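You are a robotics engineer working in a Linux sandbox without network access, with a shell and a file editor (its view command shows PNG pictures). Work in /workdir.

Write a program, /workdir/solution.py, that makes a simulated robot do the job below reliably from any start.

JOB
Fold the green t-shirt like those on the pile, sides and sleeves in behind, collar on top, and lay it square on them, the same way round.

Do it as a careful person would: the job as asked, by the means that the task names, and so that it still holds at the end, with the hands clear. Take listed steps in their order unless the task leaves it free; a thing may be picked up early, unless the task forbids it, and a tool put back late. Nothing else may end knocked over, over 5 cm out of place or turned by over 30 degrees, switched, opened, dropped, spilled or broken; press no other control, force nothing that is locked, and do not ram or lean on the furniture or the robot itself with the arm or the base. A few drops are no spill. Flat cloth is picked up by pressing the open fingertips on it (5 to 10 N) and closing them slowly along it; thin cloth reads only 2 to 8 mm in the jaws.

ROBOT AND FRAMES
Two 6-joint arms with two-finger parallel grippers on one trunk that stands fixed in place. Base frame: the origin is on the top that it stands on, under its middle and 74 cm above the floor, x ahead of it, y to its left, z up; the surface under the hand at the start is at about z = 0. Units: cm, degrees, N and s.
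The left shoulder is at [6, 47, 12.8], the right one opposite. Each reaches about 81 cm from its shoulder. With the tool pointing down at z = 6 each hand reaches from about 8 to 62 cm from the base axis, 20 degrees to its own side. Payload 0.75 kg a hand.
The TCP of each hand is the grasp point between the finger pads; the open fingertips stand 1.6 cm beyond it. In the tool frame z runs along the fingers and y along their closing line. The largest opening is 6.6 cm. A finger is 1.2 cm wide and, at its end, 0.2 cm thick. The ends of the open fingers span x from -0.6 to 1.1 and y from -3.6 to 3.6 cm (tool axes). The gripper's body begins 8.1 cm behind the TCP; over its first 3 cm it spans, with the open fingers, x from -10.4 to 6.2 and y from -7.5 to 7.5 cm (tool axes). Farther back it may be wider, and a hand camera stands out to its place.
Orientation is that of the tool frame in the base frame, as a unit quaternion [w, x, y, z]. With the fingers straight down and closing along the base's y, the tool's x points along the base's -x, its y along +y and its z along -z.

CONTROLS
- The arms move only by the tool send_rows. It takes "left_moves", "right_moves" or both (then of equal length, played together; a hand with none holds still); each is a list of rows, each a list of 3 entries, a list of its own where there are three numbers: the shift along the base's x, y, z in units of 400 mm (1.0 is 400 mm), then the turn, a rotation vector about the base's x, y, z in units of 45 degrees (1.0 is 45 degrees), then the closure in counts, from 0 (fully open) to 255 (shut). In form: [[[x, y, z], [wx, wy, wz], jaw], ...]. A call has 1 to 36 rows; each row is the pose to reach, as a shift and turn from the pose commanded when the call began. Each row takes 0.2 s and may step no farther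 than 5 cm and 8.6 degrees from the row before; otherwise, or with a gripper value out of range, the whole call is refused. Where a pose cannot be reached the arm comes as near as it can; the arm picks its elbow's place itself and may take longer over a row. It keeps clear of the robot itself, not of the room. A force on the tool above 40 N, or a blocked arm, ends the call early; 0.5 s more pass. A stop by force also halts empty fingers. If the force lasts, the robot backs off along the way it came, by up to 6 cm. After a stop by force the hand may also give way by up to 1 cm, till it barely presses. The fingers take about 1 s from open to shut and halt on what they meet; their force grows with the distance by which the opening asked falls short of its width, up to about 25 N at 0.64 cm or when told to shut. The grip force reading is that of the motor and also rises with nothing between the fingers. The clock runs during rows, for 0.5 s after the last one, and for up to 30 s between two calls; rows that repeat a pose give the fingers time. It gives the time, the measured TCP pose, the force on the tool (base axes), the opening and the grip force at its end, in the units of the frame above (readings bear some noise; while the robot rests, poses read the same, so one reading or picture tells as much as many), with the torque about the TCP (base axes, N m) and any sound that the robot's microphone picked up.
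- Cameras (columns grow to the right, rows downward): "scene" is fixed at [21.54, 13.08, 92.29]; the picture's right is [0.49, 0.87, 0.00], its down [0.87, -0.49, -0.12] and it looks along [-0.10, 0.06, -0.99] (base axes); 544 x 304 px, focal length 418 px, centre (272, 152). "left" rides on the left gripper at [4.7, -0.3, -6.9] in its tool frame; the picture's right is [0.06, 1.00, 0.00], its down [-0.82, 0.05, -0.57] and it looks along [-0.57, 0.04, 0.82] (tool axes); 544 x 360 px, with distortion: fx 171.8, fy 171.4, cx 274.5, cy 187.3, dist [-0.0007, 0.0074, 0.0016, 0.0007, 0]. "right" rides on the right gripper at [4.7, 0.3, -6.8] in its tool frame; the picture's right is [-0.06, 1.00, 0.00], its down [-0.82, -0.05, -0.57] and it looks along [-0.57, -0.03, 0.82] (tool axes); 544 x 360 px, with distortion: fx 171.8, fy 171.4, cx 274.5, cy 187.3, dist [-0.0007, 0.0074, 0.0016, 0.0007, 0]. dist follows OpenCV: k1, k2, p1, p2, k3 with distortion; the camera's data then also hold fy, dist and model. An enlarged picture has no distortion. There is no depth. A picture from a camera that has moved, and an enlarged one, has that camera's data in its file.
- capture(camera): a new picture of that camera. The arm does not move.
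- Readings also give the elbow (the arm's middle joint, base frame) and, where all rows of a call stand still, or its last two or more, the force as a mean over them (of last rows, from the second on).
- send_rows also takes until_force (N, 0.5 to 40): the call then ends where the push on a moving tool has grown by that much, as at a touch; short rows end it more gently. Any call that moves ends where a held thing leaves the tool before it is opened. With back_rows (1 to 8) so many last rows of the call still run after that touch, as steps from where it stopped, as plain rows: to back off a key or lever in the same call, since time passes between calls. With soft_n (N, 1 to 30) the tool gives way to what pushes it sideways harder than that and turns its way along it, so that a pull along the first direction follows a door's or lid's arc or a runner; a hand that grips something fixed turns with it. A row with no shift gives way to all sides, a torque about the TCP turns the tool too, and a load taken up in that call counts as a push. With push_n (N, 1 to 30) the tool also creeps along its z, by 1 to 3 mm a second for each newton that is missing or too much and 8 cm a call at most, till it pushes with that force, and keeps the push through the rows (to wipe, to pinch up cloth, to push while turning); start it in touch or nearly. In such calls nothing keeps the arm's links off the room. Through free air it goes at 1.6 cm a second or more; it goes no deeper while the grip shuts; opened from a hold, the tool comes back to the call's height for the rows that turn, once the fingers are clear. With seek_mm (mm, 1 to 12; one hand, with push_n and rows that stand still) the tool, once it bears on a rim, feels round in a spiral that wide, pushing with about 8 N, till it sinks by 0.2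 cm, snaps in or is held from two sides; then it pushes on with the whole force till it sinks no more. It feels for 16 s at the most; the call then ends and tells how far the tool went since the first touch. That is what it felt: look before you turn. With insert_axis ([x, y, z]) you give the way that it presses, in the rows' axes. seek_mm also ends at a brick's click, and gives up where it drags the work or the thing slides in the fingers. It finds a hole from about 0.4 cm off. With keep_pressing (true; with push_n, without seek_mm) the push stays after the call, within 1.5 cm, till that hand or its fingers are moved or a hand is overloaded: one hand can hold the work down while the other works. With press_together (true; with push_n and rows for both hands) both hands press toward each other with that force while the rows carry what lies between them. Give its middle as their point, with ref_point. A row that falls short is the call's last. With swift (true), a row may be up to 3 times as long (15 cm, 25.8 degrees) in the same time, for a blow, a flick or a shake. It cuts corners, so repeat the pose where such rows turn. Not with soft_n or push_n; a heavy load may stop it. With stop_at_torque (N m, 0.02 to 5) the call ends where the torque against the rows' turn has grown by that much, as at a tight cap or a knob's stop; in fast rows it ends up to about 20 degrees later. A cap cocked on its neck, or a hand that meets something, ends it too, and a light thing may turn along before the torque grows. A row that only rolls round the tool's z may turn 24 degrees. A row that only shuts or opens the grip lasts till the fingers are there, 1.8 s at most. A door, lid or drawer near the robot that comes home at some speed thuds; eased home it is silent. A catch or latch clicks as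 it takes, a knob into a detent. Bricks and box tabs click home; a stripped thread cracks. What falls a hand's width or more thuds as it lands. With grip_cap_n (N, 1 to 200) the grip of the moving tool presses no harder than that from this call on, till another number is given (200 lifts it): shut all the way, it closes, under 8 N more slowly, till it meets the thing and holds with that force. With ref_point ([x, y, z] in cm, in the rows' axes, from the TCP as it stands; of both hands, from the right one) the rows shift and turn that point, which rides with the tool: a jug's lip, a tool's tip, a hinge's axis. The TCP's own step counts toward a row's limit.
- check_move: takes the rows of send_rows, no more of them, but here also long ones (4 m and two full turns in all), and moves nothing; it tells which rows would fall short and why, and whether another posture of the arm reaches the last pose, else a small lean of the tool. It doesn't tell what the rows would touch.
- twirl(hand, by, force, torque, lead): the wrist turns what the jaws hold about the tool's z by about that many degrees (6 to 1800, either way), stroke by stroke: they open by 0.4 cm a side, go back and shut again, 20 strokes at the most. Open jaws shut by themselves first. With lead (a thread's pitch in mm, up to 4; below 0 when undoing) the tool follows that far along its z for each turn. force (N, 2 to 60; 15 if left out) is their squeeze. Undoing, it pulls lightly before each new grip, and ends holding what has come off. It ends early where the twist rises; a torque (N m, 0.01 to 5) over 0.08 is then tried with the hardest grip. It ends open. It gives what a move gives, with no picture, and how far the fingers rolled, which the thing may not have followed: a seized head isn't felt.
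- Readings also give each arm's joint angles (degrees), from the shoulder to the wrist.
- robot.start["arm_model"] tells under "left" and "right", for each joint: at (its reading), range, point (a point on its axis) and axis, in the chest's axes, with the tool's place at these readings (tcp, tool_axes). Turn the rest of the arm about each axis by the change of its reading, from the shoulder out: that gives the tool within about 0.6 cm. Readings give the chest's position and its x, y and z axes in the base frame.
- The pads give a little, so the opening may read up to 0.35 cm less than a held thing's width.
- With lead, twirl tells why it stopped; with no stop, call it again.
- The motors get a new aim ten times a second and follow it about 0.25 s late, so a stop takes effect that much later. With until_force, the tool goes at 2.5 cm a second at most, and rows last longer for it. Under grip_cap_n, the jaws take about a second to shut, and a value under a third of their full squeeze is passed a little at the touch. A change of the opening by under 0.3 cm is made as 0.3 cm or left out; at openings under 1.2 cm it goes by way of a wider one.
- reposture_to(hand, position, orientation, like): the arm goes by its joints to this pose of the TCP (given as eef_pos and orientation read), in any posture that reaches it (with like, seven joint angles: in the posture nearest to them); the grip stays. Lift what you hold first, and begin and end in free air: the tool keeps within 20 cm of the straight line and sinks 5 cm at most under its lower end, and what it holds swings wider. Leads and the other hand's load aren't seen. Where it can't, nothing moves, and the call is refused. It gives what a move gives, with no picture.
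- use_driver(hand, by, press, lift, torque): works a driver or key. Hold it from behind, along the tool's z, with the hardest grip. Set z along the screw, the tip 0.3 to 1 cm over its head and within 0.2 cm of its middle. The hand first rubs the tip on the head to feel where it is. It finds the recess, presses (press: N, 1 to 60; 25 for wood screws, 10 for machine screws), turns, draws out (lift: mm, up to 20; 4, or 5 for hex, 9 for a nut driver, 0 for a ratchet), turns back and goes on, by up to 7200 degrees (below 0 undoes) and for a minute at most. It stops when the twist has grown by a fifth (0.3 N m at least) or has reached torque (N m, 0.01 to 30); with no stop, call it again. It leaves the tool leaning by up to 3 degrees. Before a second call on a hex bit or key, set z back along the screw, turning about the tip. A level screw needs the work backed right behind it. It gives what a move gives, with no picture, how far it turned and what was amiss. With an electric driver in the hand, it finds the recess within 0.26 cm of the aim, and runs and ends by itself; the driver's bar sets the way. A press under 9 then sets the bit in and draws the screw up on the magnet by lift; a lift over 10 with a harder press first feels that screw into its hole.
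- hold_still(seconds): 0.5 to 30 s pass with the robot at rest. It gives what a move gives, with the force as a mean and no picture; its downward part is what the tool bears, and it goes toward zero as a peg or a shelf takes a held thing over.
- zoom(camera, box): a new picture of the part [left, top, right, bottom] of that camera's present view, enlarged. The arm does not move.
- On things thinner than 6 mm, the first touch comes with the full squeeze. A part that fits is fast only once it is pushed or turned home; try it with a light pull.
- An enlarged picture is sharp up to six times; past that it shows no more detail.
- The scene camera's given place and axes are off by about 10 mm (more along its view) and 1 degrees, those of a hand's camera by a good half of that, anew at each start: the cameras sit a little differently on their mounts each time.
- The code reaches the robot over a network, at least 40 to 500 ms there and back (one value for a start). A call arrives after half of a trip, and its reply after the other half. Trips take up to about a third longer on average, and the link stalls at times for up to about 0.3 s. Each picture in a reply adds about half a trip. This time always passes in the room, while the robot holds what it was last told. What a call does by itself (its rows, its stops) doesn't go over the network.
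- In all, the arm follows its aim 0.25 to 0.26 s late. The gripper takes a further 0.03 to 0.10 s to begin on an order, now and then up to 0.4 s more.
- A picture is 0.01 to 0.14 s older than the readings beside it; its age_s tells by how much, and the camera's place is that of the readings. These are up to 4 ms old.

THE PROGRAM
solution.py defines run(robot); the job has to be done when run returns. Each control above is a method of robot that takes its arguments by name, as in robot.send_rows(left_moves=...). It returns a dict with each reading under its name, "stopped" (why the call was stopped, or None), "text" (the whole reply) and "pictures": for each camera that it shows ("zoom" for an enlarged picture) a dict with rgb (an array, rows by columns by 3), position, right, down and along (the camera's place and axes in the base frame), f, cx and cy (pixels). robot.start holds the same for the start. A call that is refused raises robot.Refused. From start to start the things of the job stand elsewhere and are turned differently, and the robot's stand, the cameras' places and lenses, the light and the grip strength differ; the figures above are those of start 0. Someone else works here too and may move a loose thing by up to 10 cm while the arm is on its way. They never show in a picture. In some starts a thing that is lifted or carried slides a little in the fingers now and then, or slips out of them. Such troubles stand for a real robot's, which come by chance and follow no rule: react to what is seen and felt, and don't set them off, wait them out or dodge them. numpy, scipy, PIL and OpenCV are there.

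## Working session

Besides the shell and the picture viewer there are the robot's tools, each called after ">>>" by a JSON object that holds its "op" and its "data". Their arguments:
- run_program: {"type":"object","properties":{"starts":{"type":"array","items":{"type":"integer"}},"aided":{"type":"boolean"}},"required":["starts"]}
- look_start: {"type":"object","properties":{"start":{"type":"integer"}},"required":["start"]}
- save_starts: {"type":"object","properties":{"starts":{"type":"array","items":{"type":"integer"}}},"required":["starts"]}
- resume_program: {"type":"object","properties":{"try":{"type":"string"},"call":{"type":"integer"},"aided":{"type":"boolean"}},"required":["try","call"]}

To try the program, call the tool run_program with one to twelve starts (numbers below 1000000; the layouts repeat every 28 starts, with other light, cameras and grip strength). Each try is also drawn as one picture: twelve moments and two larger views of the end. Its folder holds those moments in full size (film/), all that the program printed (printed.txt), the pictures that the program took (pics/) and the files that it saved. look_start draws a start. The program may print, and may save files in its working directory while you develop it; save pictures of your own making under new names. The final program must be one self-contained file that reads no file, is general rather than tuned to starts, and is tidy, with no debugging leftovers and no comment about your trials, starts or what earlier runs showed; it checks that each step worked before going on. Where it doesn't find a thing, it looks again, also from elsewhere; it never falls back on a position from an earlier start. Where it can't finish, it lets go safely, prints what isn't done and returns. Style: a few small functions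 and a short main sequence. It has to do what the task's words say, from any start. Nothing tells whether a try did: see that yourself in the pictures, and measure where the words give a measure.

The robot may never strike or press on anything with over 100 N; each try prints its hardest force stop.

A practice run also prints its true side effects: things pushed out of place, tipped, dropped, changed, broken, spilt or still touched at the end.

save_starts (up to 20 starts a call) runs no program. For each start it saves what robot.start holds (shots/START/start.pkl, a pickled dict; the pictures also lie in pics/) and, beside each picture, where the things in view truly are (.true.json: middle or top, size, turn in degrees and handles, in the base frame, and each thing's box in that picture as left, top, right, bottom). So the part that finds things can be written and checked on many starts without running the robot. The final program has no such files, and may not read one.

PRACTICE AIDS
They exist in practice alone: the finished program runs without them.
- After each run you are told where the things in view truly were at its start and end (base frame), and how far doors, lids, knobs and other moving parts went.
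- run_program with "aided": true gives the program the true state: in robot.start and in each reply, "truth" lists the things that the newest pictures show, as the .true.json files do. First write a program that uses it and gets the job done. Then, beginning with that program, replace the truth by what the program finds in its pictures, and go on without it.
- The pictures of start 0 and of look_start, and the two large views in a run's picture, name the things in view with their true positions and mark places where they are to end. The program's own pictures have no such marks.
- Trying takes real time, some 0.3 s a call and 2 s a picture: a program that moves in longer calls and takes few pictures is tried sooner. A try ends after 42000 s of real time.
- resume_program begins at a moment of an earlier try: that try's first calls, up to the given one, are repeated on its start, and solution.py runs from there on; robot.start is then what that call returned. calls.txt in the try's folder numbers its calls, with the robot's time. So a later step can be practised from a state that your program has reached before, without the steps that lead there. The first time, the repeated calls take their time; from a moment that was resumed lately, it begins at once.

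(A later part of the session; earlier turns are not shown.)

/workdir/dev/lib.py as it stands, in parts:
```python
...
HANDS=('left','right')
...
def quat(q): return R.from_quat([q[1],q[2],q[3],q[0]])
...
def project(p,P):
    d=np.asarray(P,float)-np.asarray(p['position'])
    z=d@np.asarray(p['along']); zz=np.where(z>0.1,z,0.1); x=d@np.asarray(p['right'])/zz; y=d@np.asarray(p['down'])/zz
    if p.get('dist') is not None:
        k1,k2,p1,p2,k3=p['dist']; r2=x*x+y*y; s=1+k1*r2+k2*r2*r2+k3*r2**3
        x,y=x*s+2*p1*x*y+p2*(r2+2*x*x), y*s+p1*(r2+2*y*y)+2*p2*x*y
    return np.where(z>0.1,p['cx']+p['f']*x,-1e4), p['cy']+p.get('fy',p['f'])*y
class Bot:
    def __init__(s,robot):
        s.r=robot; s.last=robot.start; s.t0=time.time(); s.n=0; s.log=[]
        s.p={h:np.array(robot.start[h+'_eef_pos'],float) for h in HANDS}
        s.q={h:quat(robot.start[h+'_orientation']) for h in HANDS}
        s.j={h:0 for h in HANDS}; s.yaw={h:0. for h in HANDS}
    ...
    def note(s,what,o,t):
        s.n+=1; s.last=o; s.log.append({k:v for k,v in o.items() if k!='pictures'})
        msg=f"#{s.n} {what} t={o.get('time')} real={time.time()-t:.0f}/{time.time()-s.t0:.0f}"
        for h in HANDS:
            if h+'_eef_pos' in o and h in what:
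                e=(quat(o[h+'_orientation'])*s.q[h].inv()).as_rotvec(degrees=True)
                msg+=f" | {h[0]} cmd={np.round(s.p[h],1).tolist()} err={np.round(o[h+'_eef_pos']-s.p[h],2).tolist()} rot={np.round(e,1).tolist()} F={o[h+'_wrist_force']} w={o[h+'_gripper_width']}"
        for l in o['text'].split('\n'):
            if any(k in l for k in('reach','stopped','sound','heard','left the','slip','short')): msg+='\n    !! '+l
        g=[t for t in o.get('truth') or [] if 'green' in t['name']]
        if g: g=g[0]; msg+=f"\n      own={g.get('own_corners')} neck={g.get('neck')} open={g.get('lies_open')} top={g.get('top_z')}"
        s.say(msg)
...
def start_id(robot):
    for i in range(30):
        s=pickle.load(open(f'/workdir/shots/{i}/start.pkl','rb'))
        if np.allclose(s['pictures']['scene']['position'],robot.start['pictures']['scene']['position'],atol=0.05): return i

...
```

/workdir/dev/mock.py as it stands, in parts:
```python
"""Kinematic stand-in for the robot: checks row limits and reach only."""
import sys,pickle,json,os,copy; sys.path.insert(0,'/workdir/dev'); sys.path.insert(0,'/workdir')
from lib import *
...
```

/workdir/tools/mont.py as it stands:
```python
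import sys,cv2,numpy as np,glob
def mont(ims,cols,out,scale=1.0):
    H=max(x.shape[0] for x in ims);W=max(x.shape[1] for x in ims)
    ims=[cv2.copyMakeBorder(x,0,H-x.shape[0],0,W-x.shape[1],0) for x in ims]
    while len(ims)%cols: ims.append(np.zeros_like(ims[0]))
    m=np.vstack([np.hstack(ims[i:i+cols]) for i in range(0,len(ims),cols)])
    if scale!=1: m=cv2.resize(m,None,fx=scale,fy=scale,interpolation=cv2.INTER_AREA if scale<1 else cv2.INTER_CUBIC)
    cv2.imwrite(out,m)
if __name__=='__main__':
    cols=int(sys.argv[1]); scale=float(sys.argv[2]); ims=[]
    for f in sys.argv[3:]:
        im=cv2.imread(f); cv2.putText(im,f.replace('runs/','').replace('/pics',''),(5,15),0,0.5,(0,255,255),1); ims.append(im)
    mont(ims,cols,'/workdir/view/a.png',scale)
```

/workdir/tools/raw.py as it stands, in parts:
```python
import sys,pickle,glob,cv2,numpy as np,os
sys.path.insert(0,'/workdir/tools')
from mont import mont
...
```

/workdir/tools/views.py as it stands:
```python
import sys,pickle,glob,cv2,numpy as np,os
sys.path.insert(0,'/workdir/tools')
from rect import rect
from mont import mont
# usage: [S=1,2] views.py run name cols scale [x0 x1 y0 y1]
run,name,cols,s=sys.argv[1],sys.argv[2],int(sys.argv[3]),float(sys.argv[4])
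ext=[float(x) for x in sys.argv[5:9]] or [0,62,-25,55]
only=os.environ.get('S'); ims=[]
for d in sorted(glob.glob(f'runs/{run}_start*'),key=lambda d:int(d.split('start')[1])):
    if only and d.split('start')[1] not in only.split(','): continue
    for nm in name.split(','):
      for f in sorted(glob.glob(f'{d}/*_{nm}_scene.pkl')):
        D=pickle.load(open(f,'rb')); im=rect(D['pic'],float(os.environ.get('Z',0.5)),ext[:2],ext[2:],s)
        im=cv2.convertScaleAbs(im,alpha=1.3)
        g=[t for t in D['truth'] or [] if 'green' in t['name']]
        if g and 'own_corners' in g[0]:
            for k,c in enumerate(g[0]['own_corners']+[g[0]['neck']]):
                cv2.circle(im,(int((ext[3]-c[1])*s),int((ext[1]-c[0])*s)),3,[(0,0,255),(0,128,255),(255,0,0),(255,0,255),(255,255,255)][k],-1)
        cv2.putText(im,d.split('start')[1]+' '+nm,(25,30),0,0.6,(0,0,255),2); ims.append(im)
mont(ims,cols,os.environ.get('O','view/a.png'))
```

View /workdir/view/a.png

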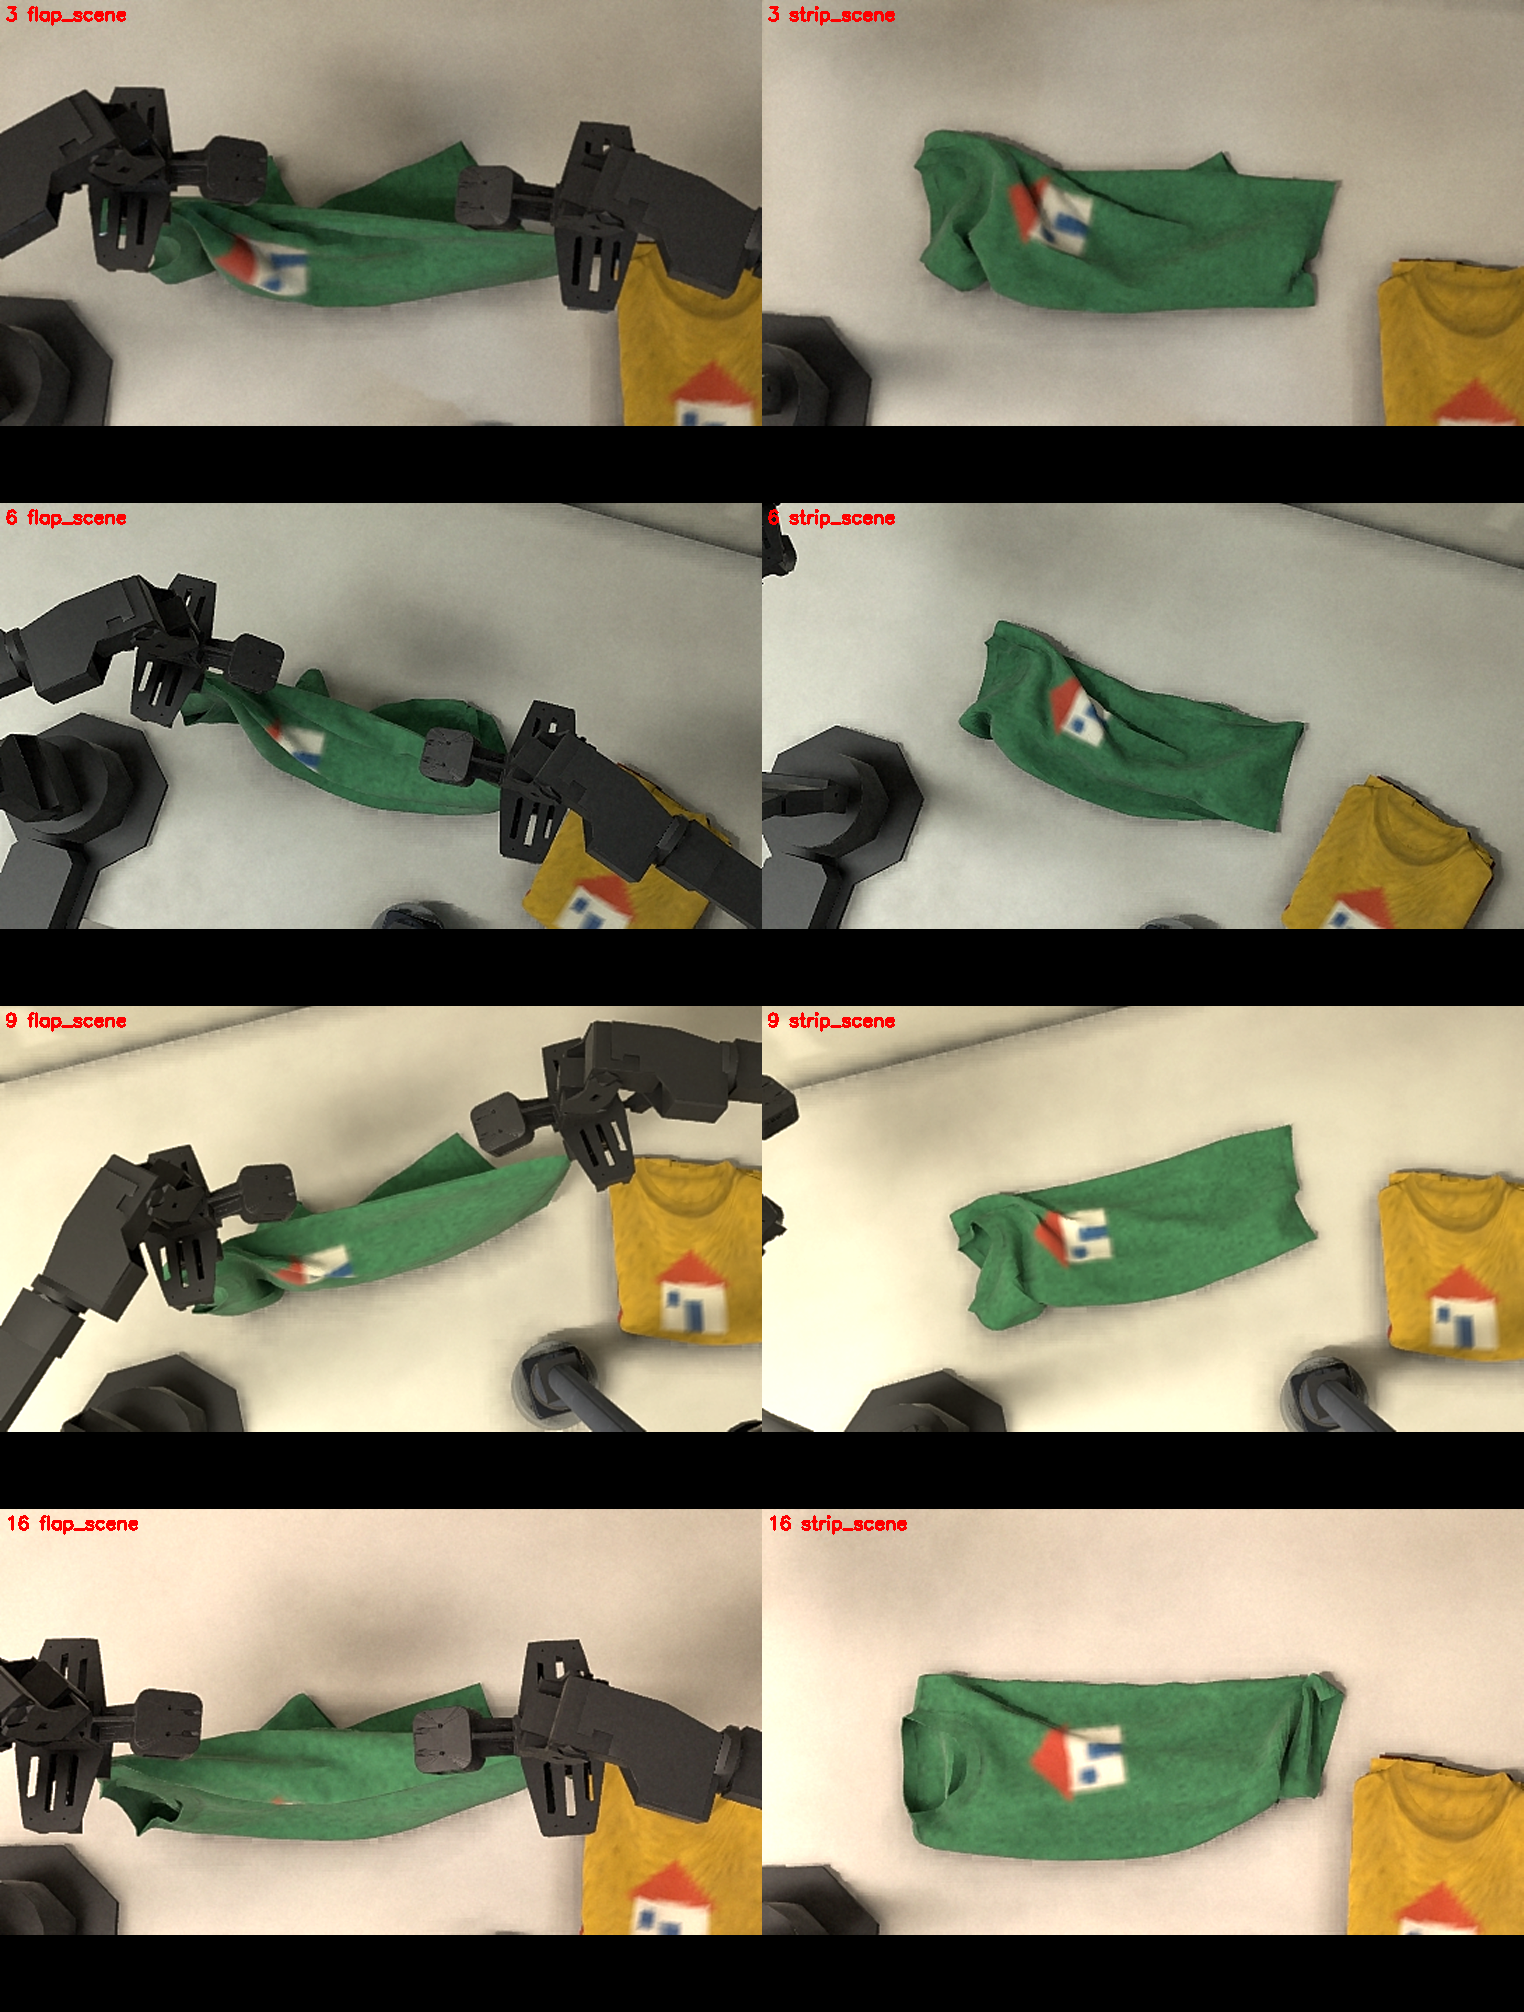

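View /workdir/view/b.png

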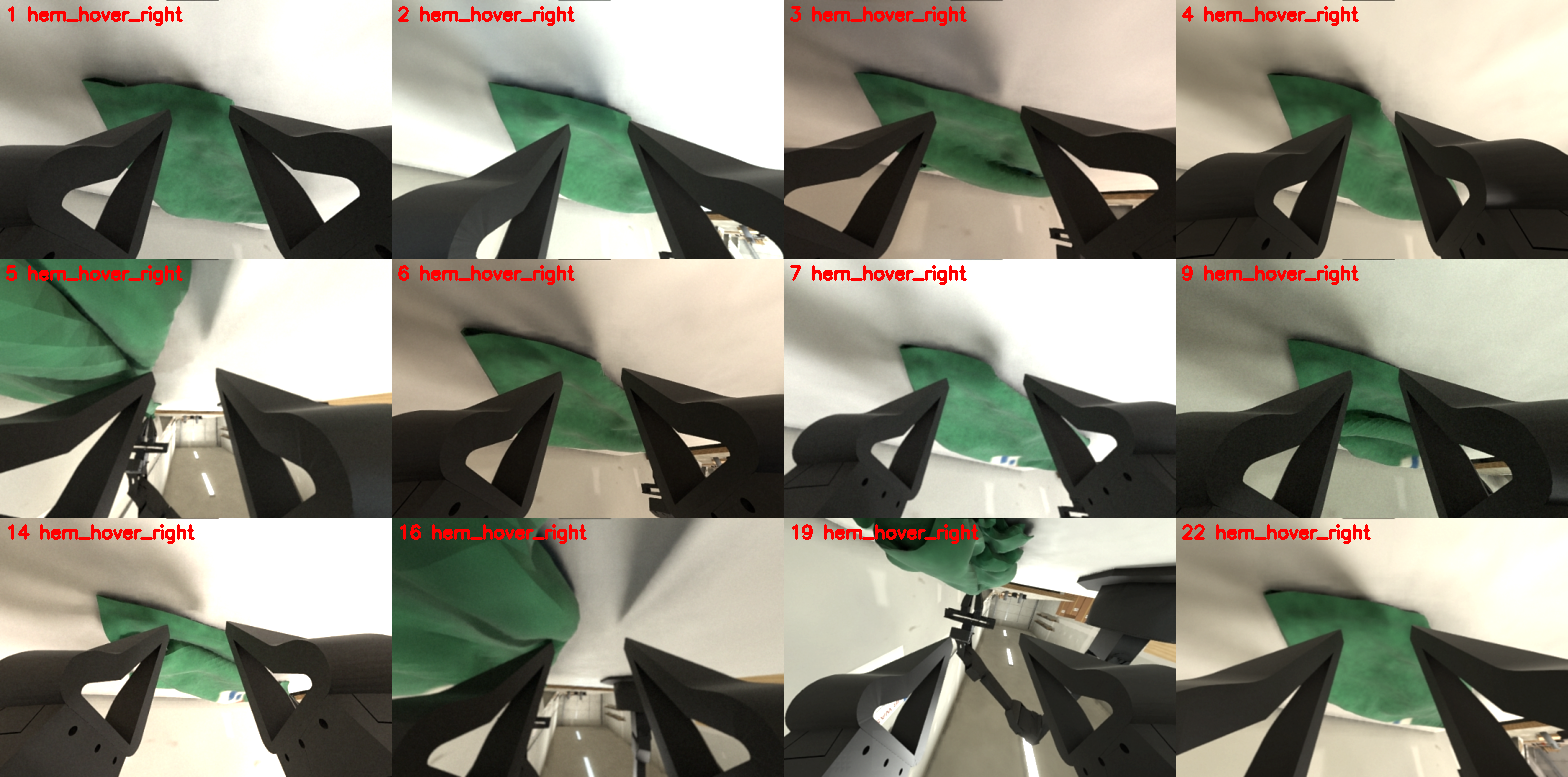

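```bash
cd /workdir; python tools/views.py 009 line 4 5.5 15 55 -10 62; O=view/b.png python tools/views.py 008 line 4 5.5 15 55 -10 62
```

```text
(no output)
```

View /workdir/view/a.png

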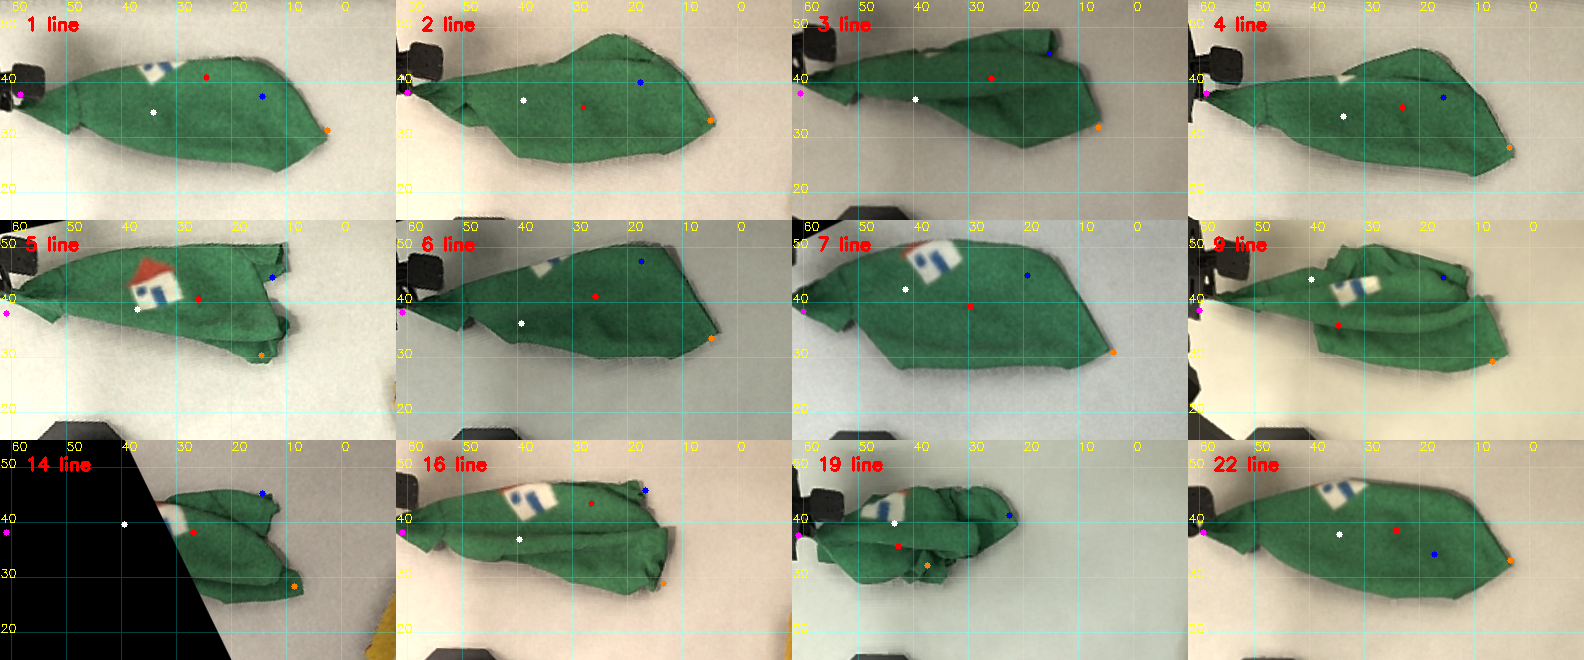

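View /workdir/view/b.png

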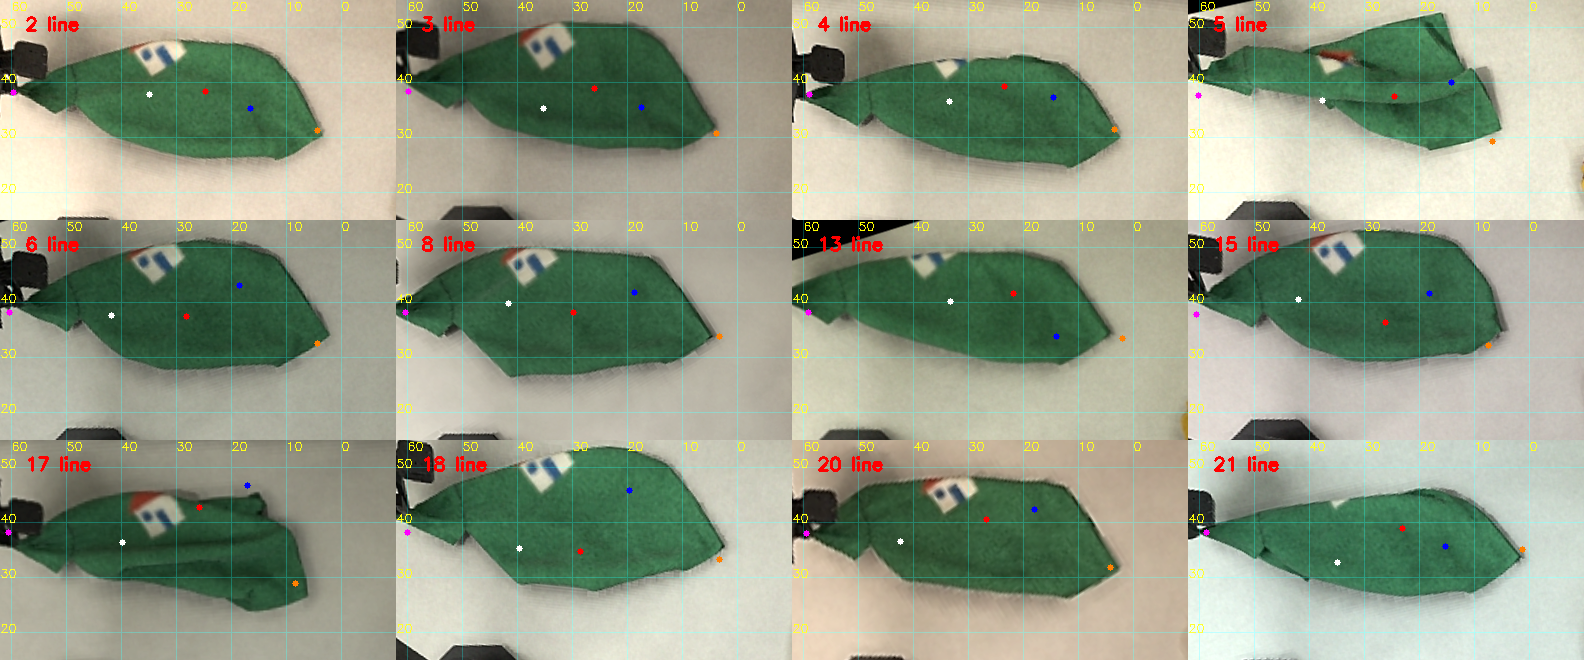

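```bash
cd /workdir; python - <<'E'
import cv2,glob,numpy as np,sys
sys.path.insert(0,'tools')
from mont import mont
ims=[]
for s in (19,5,16,14,3,9):
    for f in sorted(glob.glob(f'runs/009_start{s}/film/*.png'))[:4]:
        im=cv2.imread(f); im=cv2.resize(im,(400,int(400*im.shape[0]/im.shape[1]))); cv2.putText(im,f'{s} '+f.split('/')[-1],(5,20),0,.6,(0,0,255),2); ims.append(cv2.convertScaleAbs(im,alpha=1.3))
mont(ims,4,'view/a.png')
E
for s in 19 5 16 2 7; do echo == $s; grep -A1 -E "^#(4|5|6) " runs/009_start$s/log.txt | cut -c1-200; done; echo; for s in 2 5 17; do echo == 8 $s; grep -A1 -E "^#(3|4|5|6|7) " runs/008_start$s/log.txt | cut -c1-200; done; grep -n "62" runs/008_start2/solution.py
```

```text
== 19
#4 left rows=2  t=7.4 real=136/231 | l cmd=[0.7, 15.0, 2.3] err=[0.0, 0.0, 0.2] rot=[0.0, -0.0, -0.1] F=[-1.0, 1.2, 1.4] w=0.38
      own=[[13.7, 8.2, 0.6], [9.8, 11.3, 0.2], [16.0, 14.4, 0.1], [-1.7, 16.3, 1.7]] neck=[9.4, 18.6, 0.2] open=0.19 top=8.1
--
#5 left+right rows=36  t=15.5 real=434/665 | l cmd=[36.0, 12.0, 46.0] err=[0.41, -0.87, -1.08] rot=[1.1, 1.8, -0.1] F=[1.1, -1.2, -1.1] w=0.38 | r cmd=[36.0, -34.0, 22.0] err=[0.0, -0.06, -0.19] rot=[
      own=[[35.3, 9.7, 24.6], [34.0, 10.2, 13.6], [42.2, 7.9, 9.3], [36.3, 13.6, 42.5]] neck=[39.3, 17.8, 23.3] open=0.11 top=45.5
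#6 left+right rows=15  t=19.1 real=151/816 | l cmd=[38.0, 58.0, 5.0] err=[-0.16, -0.32, 0.26] rot=[0.2, 0.8, 0.2] F=[1.0, 0.4, 1.1] w=0.38 | r cmd=[36.0, -34.0, 22.0] err=[0.02, -0.05, -0.14] rot=[0.2
      own=[[35.7, 42.7, 0.2], [32.2, 37.4, 0.2], [41.2, 22.4, 0.7], [37.7, 60.8, 5.1]] neck=[39.8, 43.3, 0.1] open=0.26 top=7.0
== 5
#4 left rows=2  t=7.1 real=141/207 | l cmd=[10.6, 19.7, 1.8] err=[0.01, -0.02, 0.15] rot=[-0.1, 0.0, -0.0] F=[0.7, -1.5, 1.3] w=0.36
      own=[[24.2, 14.1, 0.6], [19.8, 16.9, 0.2], [25.7, 20.5, 0.1], [8.1, 20.5, 1.8]] neck=[18.7, 23.9, 0.2] open=0.2 top=8.0
--
#5 left+right rows=36  t=14.9 real=405/612 | l cmd=[36.5, 19.0, 44.0] err=[0.73, -0.78, -1.02] rot=[0.7, 1.3, 0.5] F=[3.8, -2.8, 4.0] w=0.32 | r cmd=[36.0, -34.0, 22.0] err=[-0.01, -0.01, 0.01] rot=[0
      own=[[40.2, 13.5, 4.1], [31.4, 4.8, 0.2], [45.3, 3.5, 0.1], [36.8, 21.7, 41.4]] neck=[41.3, 21.6, 18.3] open=0.17 top=42.4
#6 left+right rows=13  t=18.1 real=128/739 | l cmd=[38.0, 58.0, 5.0] err=[0.14, -0.41, 0.11] rot=[-0.2, 0.9, 1.0] F=[0.4, 0.2, 2.3] w=0.32 | r cmd=[36.0, -34.0, 22.0] err=[0.01, 0.01, 0.04] rot=[0.3, 
      own=[[40.6, 25.9, 0.7], [30.4, 14.4, 0.2], [44.6, 12.4, 0.1], [38.0, 60.8, 5.1]] neck=[38.8, 37.0, 0.2] open=0.36 top=5.9
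== 16
#4 left rows=8 {'push_n': 5} t=12.2 real=393/418 | l cmd=[1.3, 12.9, 2.4] err=[-0.05, -0.21, -0.74] rot=[-0.7, 0.0, 0.1] F=[0.4, 1.3, 7.8] w=0.43
      own=[[16.2, 12.0, 0.5], [11.2, 13.1, 0.2], [15.5, 18.5, 0.1], [-1.1, 12.5, 2.2]] neck=[7.8, 19.4, 0.2] open=0.19 top=8.1
--
#5 left+right rows=36  t=20.5 real=352/771 | l cmd=[36.2, 15.5, 45.0] err=[0.72, -0.53, -1.7] rot=[1.6, 0.8, 0.5] F=[1.7, -2.0, -0.4] w=0.41 | r cmd=[36.0, -34.0, 22.0] err=[-0.1, -0.23, -0.12] rot=[0
      own=[[43.2, 15.8, 5.3], [30.0, 2.6, 0.1], [44.5, 8.5, 0.1], [36.9, 18.4, 42.3]] neck=[33.6, 17.7, 19.5] open=0.16 top=43.2
#6 left+right rows=14  t=24.3 real=141/912 | l cmd=[38.0, 58.0, 5.0] err=[-0.1, 0.08, -0.05] rot=[0.1, -0.1, -0.0] F=[0.5, -1.0, 2.0] w=0.41 | r cmd=[36.0, -34.0, 22.0] err=[-0.07, -0.21, -0.07] rot=[
      own=[[43.4, 26.5, 0.5], [29.0, 13.3, 0.2], [45.9, 16.7, 0.1], [38.2, 60.8, 5.3]] neck=[36.9, 39.5, 0.2] open=0.36 top=5.9
== 2
#4 left rows=2  t=10.6 real=294/346 | l cmd=[3.3, 17.2, 1.4] err=[-0.02, -0.25, 0.27] rot=[-0.6, 0.1, -0.0] F=[-0.5, -0.1, 5.9] w=0.42
      own=[[17.5, 12.2, 0.6], [12.8, 14.8, 0.2], [18.5, 18.7, 0.1], [0.9, 16.6, 1.6]] neck=[11.3, 21.7, 0.2] open=0.19 top=8.0
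--
#5 left+right rows=36  t=18.6 real=369/716 | l cmd=[36.5, 19.0, 44.0] err=[0.62, -0.53, -1.16] rot=[1.1, 1.6, 0.2] F=[3.6, -3.0, 1.9] w=0.4 | r cmd=[36.0, -34.0, 22.0] err=[0.0, -0.2, -0.27] rot=[0.1,
      own=[[37.8, 13.8, 4.6], [29.3, -2.9, 0.2], [37.8, 12.4, 0.1], [36.8, 19.6, 42.2]] neck=[37.4, 17.1, 17.5] open=0.2 top=43.4
#6 left+right rows=13  t=21.8 real=117/833 | l cmd=[38.0, 58.0, 5.0] err=[0.01, 0.18, -0.04] rot=[-0.1, 0.4, 0.2] F=[0.8, 1.0, 1.4] w=0.4 | r cmd=[36.0, -34.0, 22.0] err=[0.02, -0.17, -0.23] rot=[0.2,
      own=[[35.5, 28.0, 1.0], [33.1, 4.9, 0.2], [40.0, 17.4, 0.1], [38.2, 59.9, 4.5]] neck=[36.8, 38.7, 0.1] open=0.44 top=5.1
== 7
#4 left rows=2  t=7.5 real=146/208 | l cmd=[10.1, 16.1, 1.5] err=[-0.05, 0.08, 0.23] rot=[0.4, 0.0, 0.1] F=[0.9, 1.8, 4.5] w=0.29
      own=[[20.7, 5.7, 0.6], [17.7, 9.9, 0.2], [24.5, 11.2, 0.1], [8.1, 18.0, 2.0]] neck=[19.2, 16.9, 0.2] open=0.19 top=8.1
--
#5 left+right rows=36  t=15.4 real=339/548 | l cmd=[36.5, 19.0, 44.0] err=[0.74, -0.17, -0.98] rot=[0.8, 1.6, 0.2] F=[-1.0, 0.8, -2.9] w=0.29 | r cmd=[36.0, -34.0, 22.0] err=[-0.14, 0.14, -0.19] rot=[
      own=[[37.8, 13.0, 4.6], [27.6, -1.6, 0.2], [42.8, 12.3, 0.1], [37.2, 21.3, 42.2]] neck=[37.5, 17.0, 17.9] open=0.19 top=43.1
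#6 left+right rows=13  t=18.5 real=115/663 | l cmd=[38.0, 58.0, 5.0] err=[-0.04, -0.2, 0.16] rot=[-0.2, 0.7, -0.0] F=[0.8, 0.2, 1.4] w=0.29 | r cmd=[36.0, -34.0, 22.0] err=[-0.16, 0.13, -0.19] rot=[0.
      own=[[39.3, 29.5, 1.2], [30.9, 3.5, 0.2], [44.9, 19.1, 0.1], [38.3, 59.9, 5.0]] neck=[42.4, 41.3, 0.2] open=0.5 top=5.5

== 8 2
#3 left rows=6 t=4.8 real=42/50 | l cmd=[3.1, 17.5, 1.6] err=[-0.05, 0.03, 0.0] rot=[-0.2, -0.6, -0.1] F=[0.4, -1.0, 5.1] w=6.6
    !! stopped in row 6 (left hand): the force on the tool changed by as much as was asked; the commanded pose now lies on the row's line, as far along as the tool got
--
#4 left rows=2 t=10.6 real=255/305 | l cmd=[3.1, 17.5, 1.4] err=[-0.06, -0.17, 0.27] rot=[-0.8, -0.4, -0.1] F=[0.4, 1.0, 4.9] w=0.37
      own=[[17.5, 12.2, 0.6], [12.8, 14.8, 0.2], [18.5, 18.7, 0.1], [0.8, 17.1, 1.7]] neck=[11.3, 21.7, 0.2] open=0.19 top=8.0
#5 left+right rows=36 t=18.4 real=284/589 | l cmd=[36.5, 19.0, 44.0] err=[0.56, -0.82, -0.98] rot=[0.9, 2.1, -0.1] F=[0.1, 1.0, -2.9] w=0.35 | r cmd=[36.0, -34.0, 22.0] err=[-0.08, -0.17, -0.35] rot=[
      own=[[39.6, 11.2, 5.1], [30.6, 2.0, 0.2], [35.2, 10.9, 0.1], [36.8, 19.3, 42.6]] neck=[37.2, 15.4, 17.4] open=0.16 top=43.7
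#6 left+right rows=13 t=21.6 real=115/703 | l cmd=[38.0, 58.0, 5.0] err=[-0.05, -0.09, 0.26] rot=[-0.4, 1.1, -0.0] F=[1.0, 0.5, 2.7] w=0.35 | r cmd=[36.0, -34.0, 22.0] err=[-0.08, -0.17, -0.3] rot=[-0
      own=[[38.3, 24.7, 1.2], [31.2, 4.2, 0.2], [35.2, 16.4, 0.1], [38.2, 59.5, 4.9]] neck=[37.9, 34.9, 0.2] open=0.45 top=5.4
#7 cap s t=None real=5/709
      own=[[38.3, 24.7, 1.2], [31.2, 4.2, 0.2], [35.2, 16.4, 0.1], [38.2, 59.5, 4.9]] neck=[37.9, 34.9, 0.2] open=0.46 top=5.3
== 8 5
#3 left rows=6 t=4.6 real=48/56 | l cmd=[10.2, 19.9, 2.0] err=[-0.18, -0.13, 0.0] rot=[-0.5, -0.7, 0.1] F=[0.7, -0.2, 3.8] w=6.6
    !! stopped in row 6 (left hand): the force on the tool changed by as much as was asked; the commanded pose now lies on the row's line, as far along as the tool got
--
#4 left rows=2 t=6.3 real=100/156 | l cmd=[10.2, 19.9, 1.8] err=[-0.18, -0.16, 0.25] rot=[-0.5, -0.7, 0.1] F=[-0.5, -0.2, 2.4] w=0.32
      own=[[24.3, 14.1, 0.6], [19.8, 16.9, 0.2], [25.7, 20.5, 0.1], [7.9, 20.5, 1.7]] neck=[18.7, 23.9, 0.2] open=0.2 top=8.1
#5 left+right rows=36 t=14.1 real=343/499 | l cmd=[36.5, 19.0, 44.0] err=[0.3, -0.93, -0.62] rot=[-0.4, 1.6, 0.1] F=[1.8, -1.5, 1.7] w=0.32 | r cmd=[36.0, -34.0, 22.0] err=[-0.03, -0.04, -0.06] rot=[0
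      own=[[37.3, 15.3, 4.2], [29.5, -0.5, 0.2], [42.4, 9.2, 0.4], [36.6, 21.2, 41.7]] neck=[37.3, 23.3, 19.0] open=0.21 top=43.0
#6 left+right rows=13 t=17.3 real=117/616 | l cmd=[38.0, 58.0, 5.0] err=[-0.27, -0.68, 0.24] rot=[-0.9, 1.1, 0.6] F=[1.0, -0.2, 2.3] w=0.32 | r cmd=[36.0, -34.0, 22.0] err=[-0.01, -0.02, -0.02] rot=[0
      own=[[37.5, 24.4, 0.6], [29.3, 6.7, 0.2], [40.0, 14.1, 0.1], [37.7, 60.1, 4.9]] neck=[36.8, 37.6, 0.2] open=0.37 top=6.3
#7 cap s t=None real=3/620
      own=[[37.5, 24.4, 0.6], [29.3, 6.7, 0.2], [40.0, 14.1, 0.1], [37.7, 60.1, 4.9]] neck=[36.8, 37.6, 0.2] open=0.37 top=6.3
== 8 17
#3 left rows=6 t=4.7 real=45/53 | l cmd=[7.1, 14.7, 2.0] err=[-0.04, 0.02, 0.0] rot=[-0.2, -0.3, 0.0] F=[0.0, -1.1, 2.3] w=6.6
    !! stopped in row 6 (left hand): the force on the tool changed by as much as was asked; the commanded pose now lies on the row's line, as far along as the tool got
--
#4 left rows=2 t=10.5 real=288/340 | l cmd=[7.1, 14.7, 1.8] err=[-0.08, 0.17, 0.21] rot=[0.0, -0.5, 0.0] F=[0.1, -0.9, 0.5] w=0.36
      own=[[21.5, 9.9, 0.6], [16.9, 12.3, 0.2], [22.5, 16.4, 0.1], [4.7, 15.5, 1.7]] neck=[15.2, 19.3, 0.2] open=0.2 top=8.1
#5 left+right rows=36 t=18.3 real=280/620 | l cmd=[36.5, 19.0, 44.0] err=[0.26, -0.4, -0.55] rot=[0.3, 1.5, 0.1] F=[0.4, -0.5, -3.5] w=0.36 | r cmd=[36.0, -34.0, 22.0] err=[-0.14, -0.05, -0.24] rot=[0
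      own=[[41.4, 17.8, 4.6], [28.7, 2.7, 0.2], [44.8, 10.0, 0.1], [36.8, 21.5, 42.1]] neck=[37.0, 23.9, 19.1] open=0.19 top=43.1
#6 left+right rows=13 t=21.6 real=117/737 | l cmd=[38.0, 58.0, 5.0] err=[-0.22, -0.14, 0.62] rot=[-0.6, 0.5, 0.3] F=[0.5, -0.1, 2.0] w=0.36 | r cmd=[36.0, -34.0, 22.0] err=[-0.12, -0.04, -0.19] rot=[0
      own=[[42.8, 25.8, 0.6], [28.9, 8.3, 0.2], [46.7, 17.0, 0.1], [38.2, 60.5, 5.3]] neck=[36.4, 39.7, 0.2] open=0.41 top=5.6
#7 cap s t=None real=6/743
      own=[[42.8, 25.8, 0.6], [28.9, 8.3, 0.2], [46.7, 17.0, 0.1], [38.2, 60.5, 5.2]] neck=[36.4, 39.7, 0.2] open=0.41 top=5.6
75:    b.fly({'left':([p[0]+4,p[1],18],yaw-10)},{'left':([24,10,40],-40)},{'left':([33,-2,62],-60),'right':([36,-34,22],45)},{'left':([33,-2,62],-60),'n':3},
```

View /workdir/view/a.png

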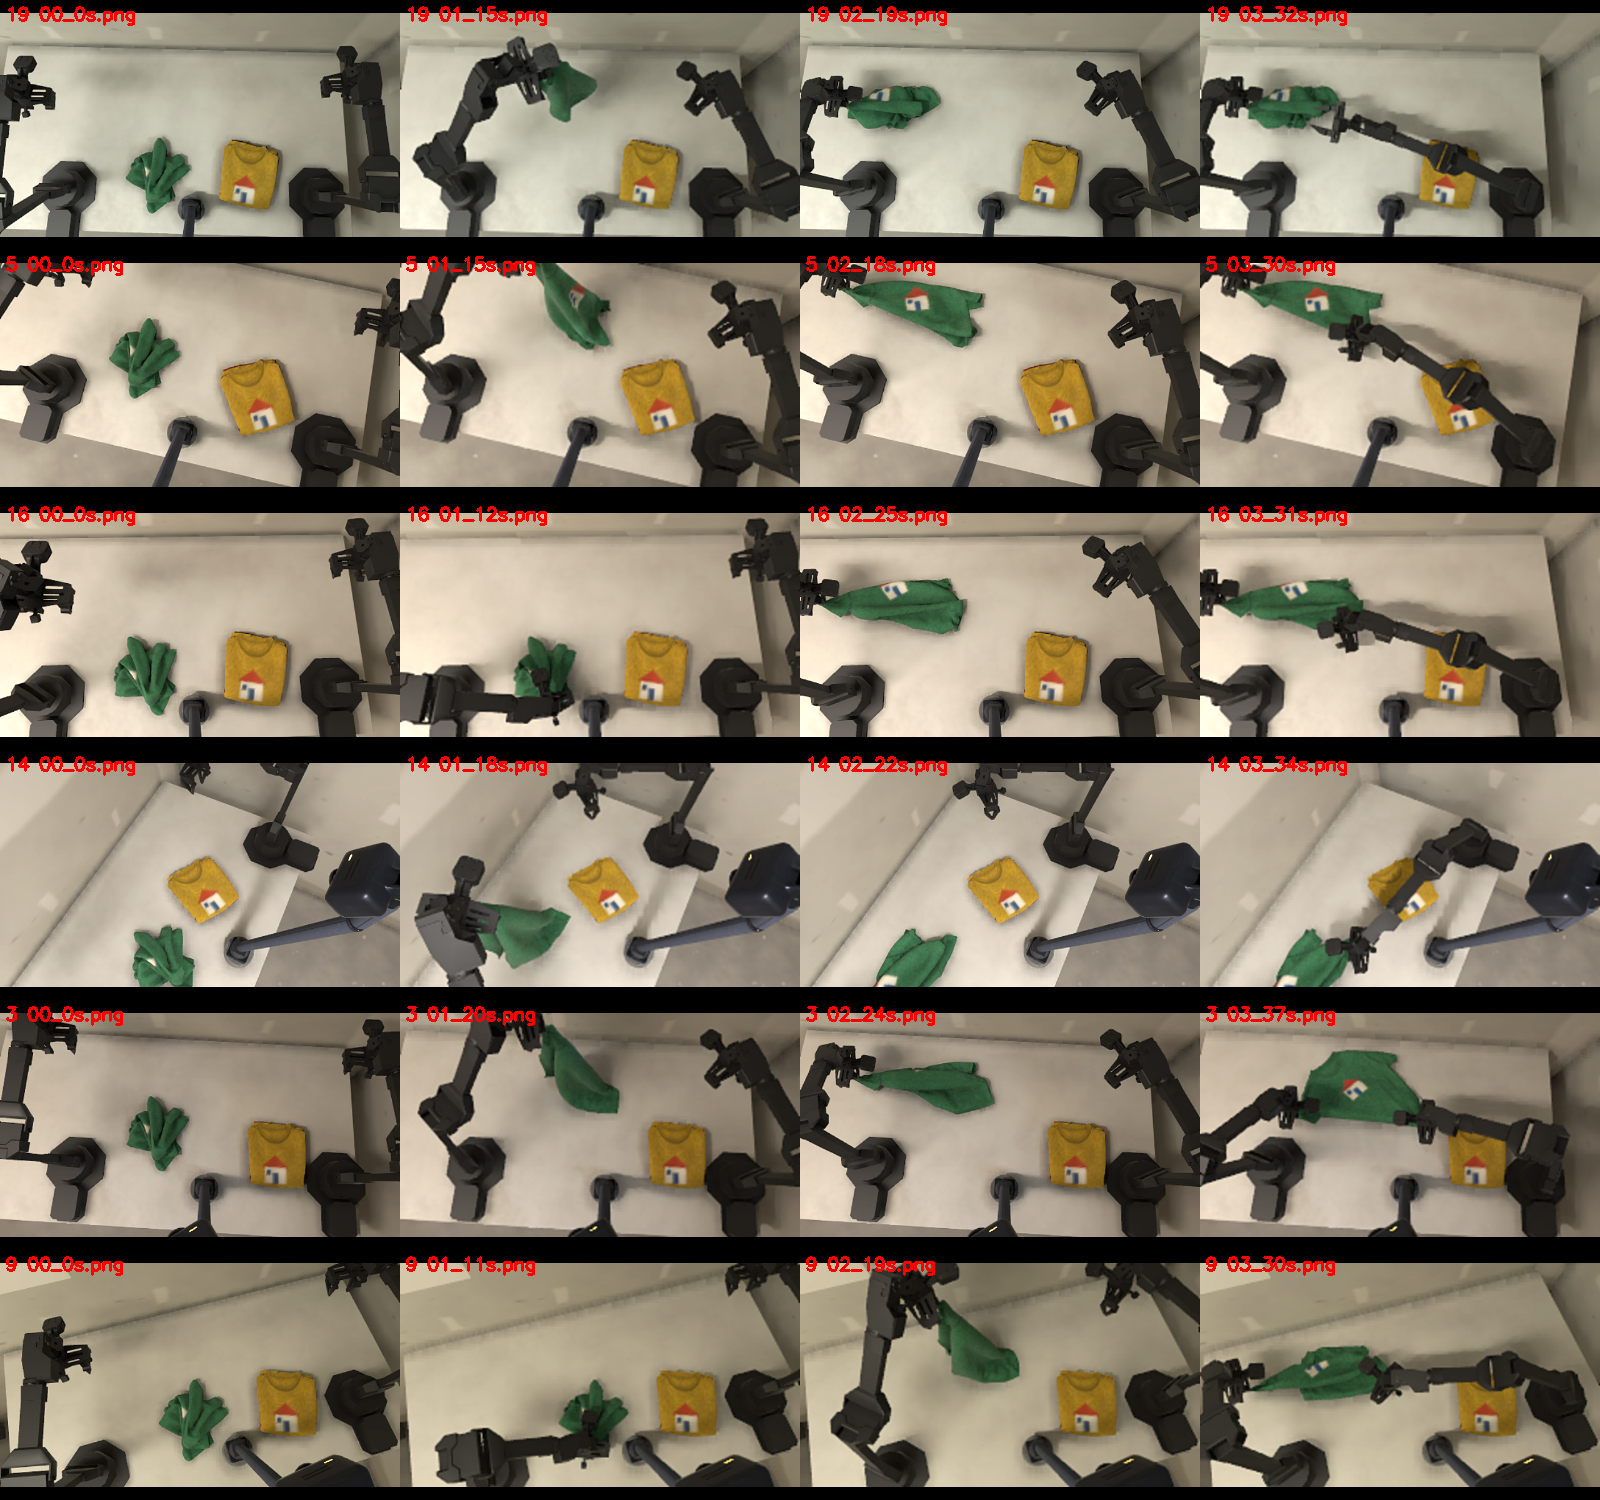

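```bash
cd /workdir; cat > tools/tips.py <<'E'
import sys,pickle,numpy as np,cv2
sys.path.insert(0,'/workdir/dev'); sys.path.insert(0,'/workdir/tools')
from lib import *
from mont import mont
ims=[]
for i in range(0,30):
    s=pickle.load(open(f'shots/{i}/start.pkl','rb'))
    for h in HANDS:
        p=s['pictures'][h]; q=quat(s[h+'_orientation']); t=np.array(s[h+'_eef_pos']); w=s[h+'_gripper_width']/2
        if i<3: print(i,h,q.inv().apply(np.array(p['position'])-t).round(2),w,p['f'],p['cx'],p['cy'],list(p))
        if i>=12: continue
        im=np.ascontiguousarray(p['rgb'][...,::-1]); S=2
        im=cv2.resize(im,None,fx=S,fy=S,interpolation=cv2.INTER_CUBIC)
        for x in(-.6,.6):
            for y in(-w,w):
                u,v=project(p,t+q.apply([x,y,1.6])); cv2.circle(im,(int((u+.5)*S),int((v+.5)*S)),2,(0,0,255) if x>0 else (255,0,0),-1)
        im=im[120*S:210*S,175*S:375*S]; cv2.putText(im,f'{i} {h}',(150,20),0,.5,(0,0,255),1); ims.append(im)
mont(ims,4,'view/a.png')
E
python tools/tips.py
```

```text
0 left [ 4.76 -0.36 -6.81] 3.3 171.8 274.5 187.3 ['position', 'right', 'down', 'along', 'f', 'cx', 'cy', 'fy', 'dist', 'model', 'age_s', 'rgb']
0 right [ 4.67  0.26 -6.76] 3.3 171.8 274.5 187.3 ['position', 'right', 'down', 'along', 'f', 'cx', 'cy', 'fy', 'dist', 'model', 'age_s', 'rgb']
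1 left [ 4.78 -0.23 -6.81] 3.3 171.8 274.5 187.3 ['position', 'right', 'down', 'along', 'f', 'cx', 'cy', 'fy', 'dist', 'model', 'age_s', 'rgb']
1 right [ 4.71  0.23 -6.81] 3.3 171.8 274.5 187.3 ['position', 'right', 'down', 'along', 'f', 'cx', 'cy', 'fy', 'dist', 'model', 'age_s', 'rgb']
2 left [ 4.67 -0.34 -6.82] 3.3 171.8 274.5 187.3 ['position', 'right', 'down', 'along', 'f', 'cx', 'cy', 'fy', 'dist', 'model', 'age_s', 'rgb']
2 right [ 4.72  0.27 -6.81] 3.3 171.8 274.5 187.3 ['position', 'right', 'down', 'along', 'f', 'cx', 'cy', 'fy', 'dist', 'model', 'age_s', 'rgb']
```

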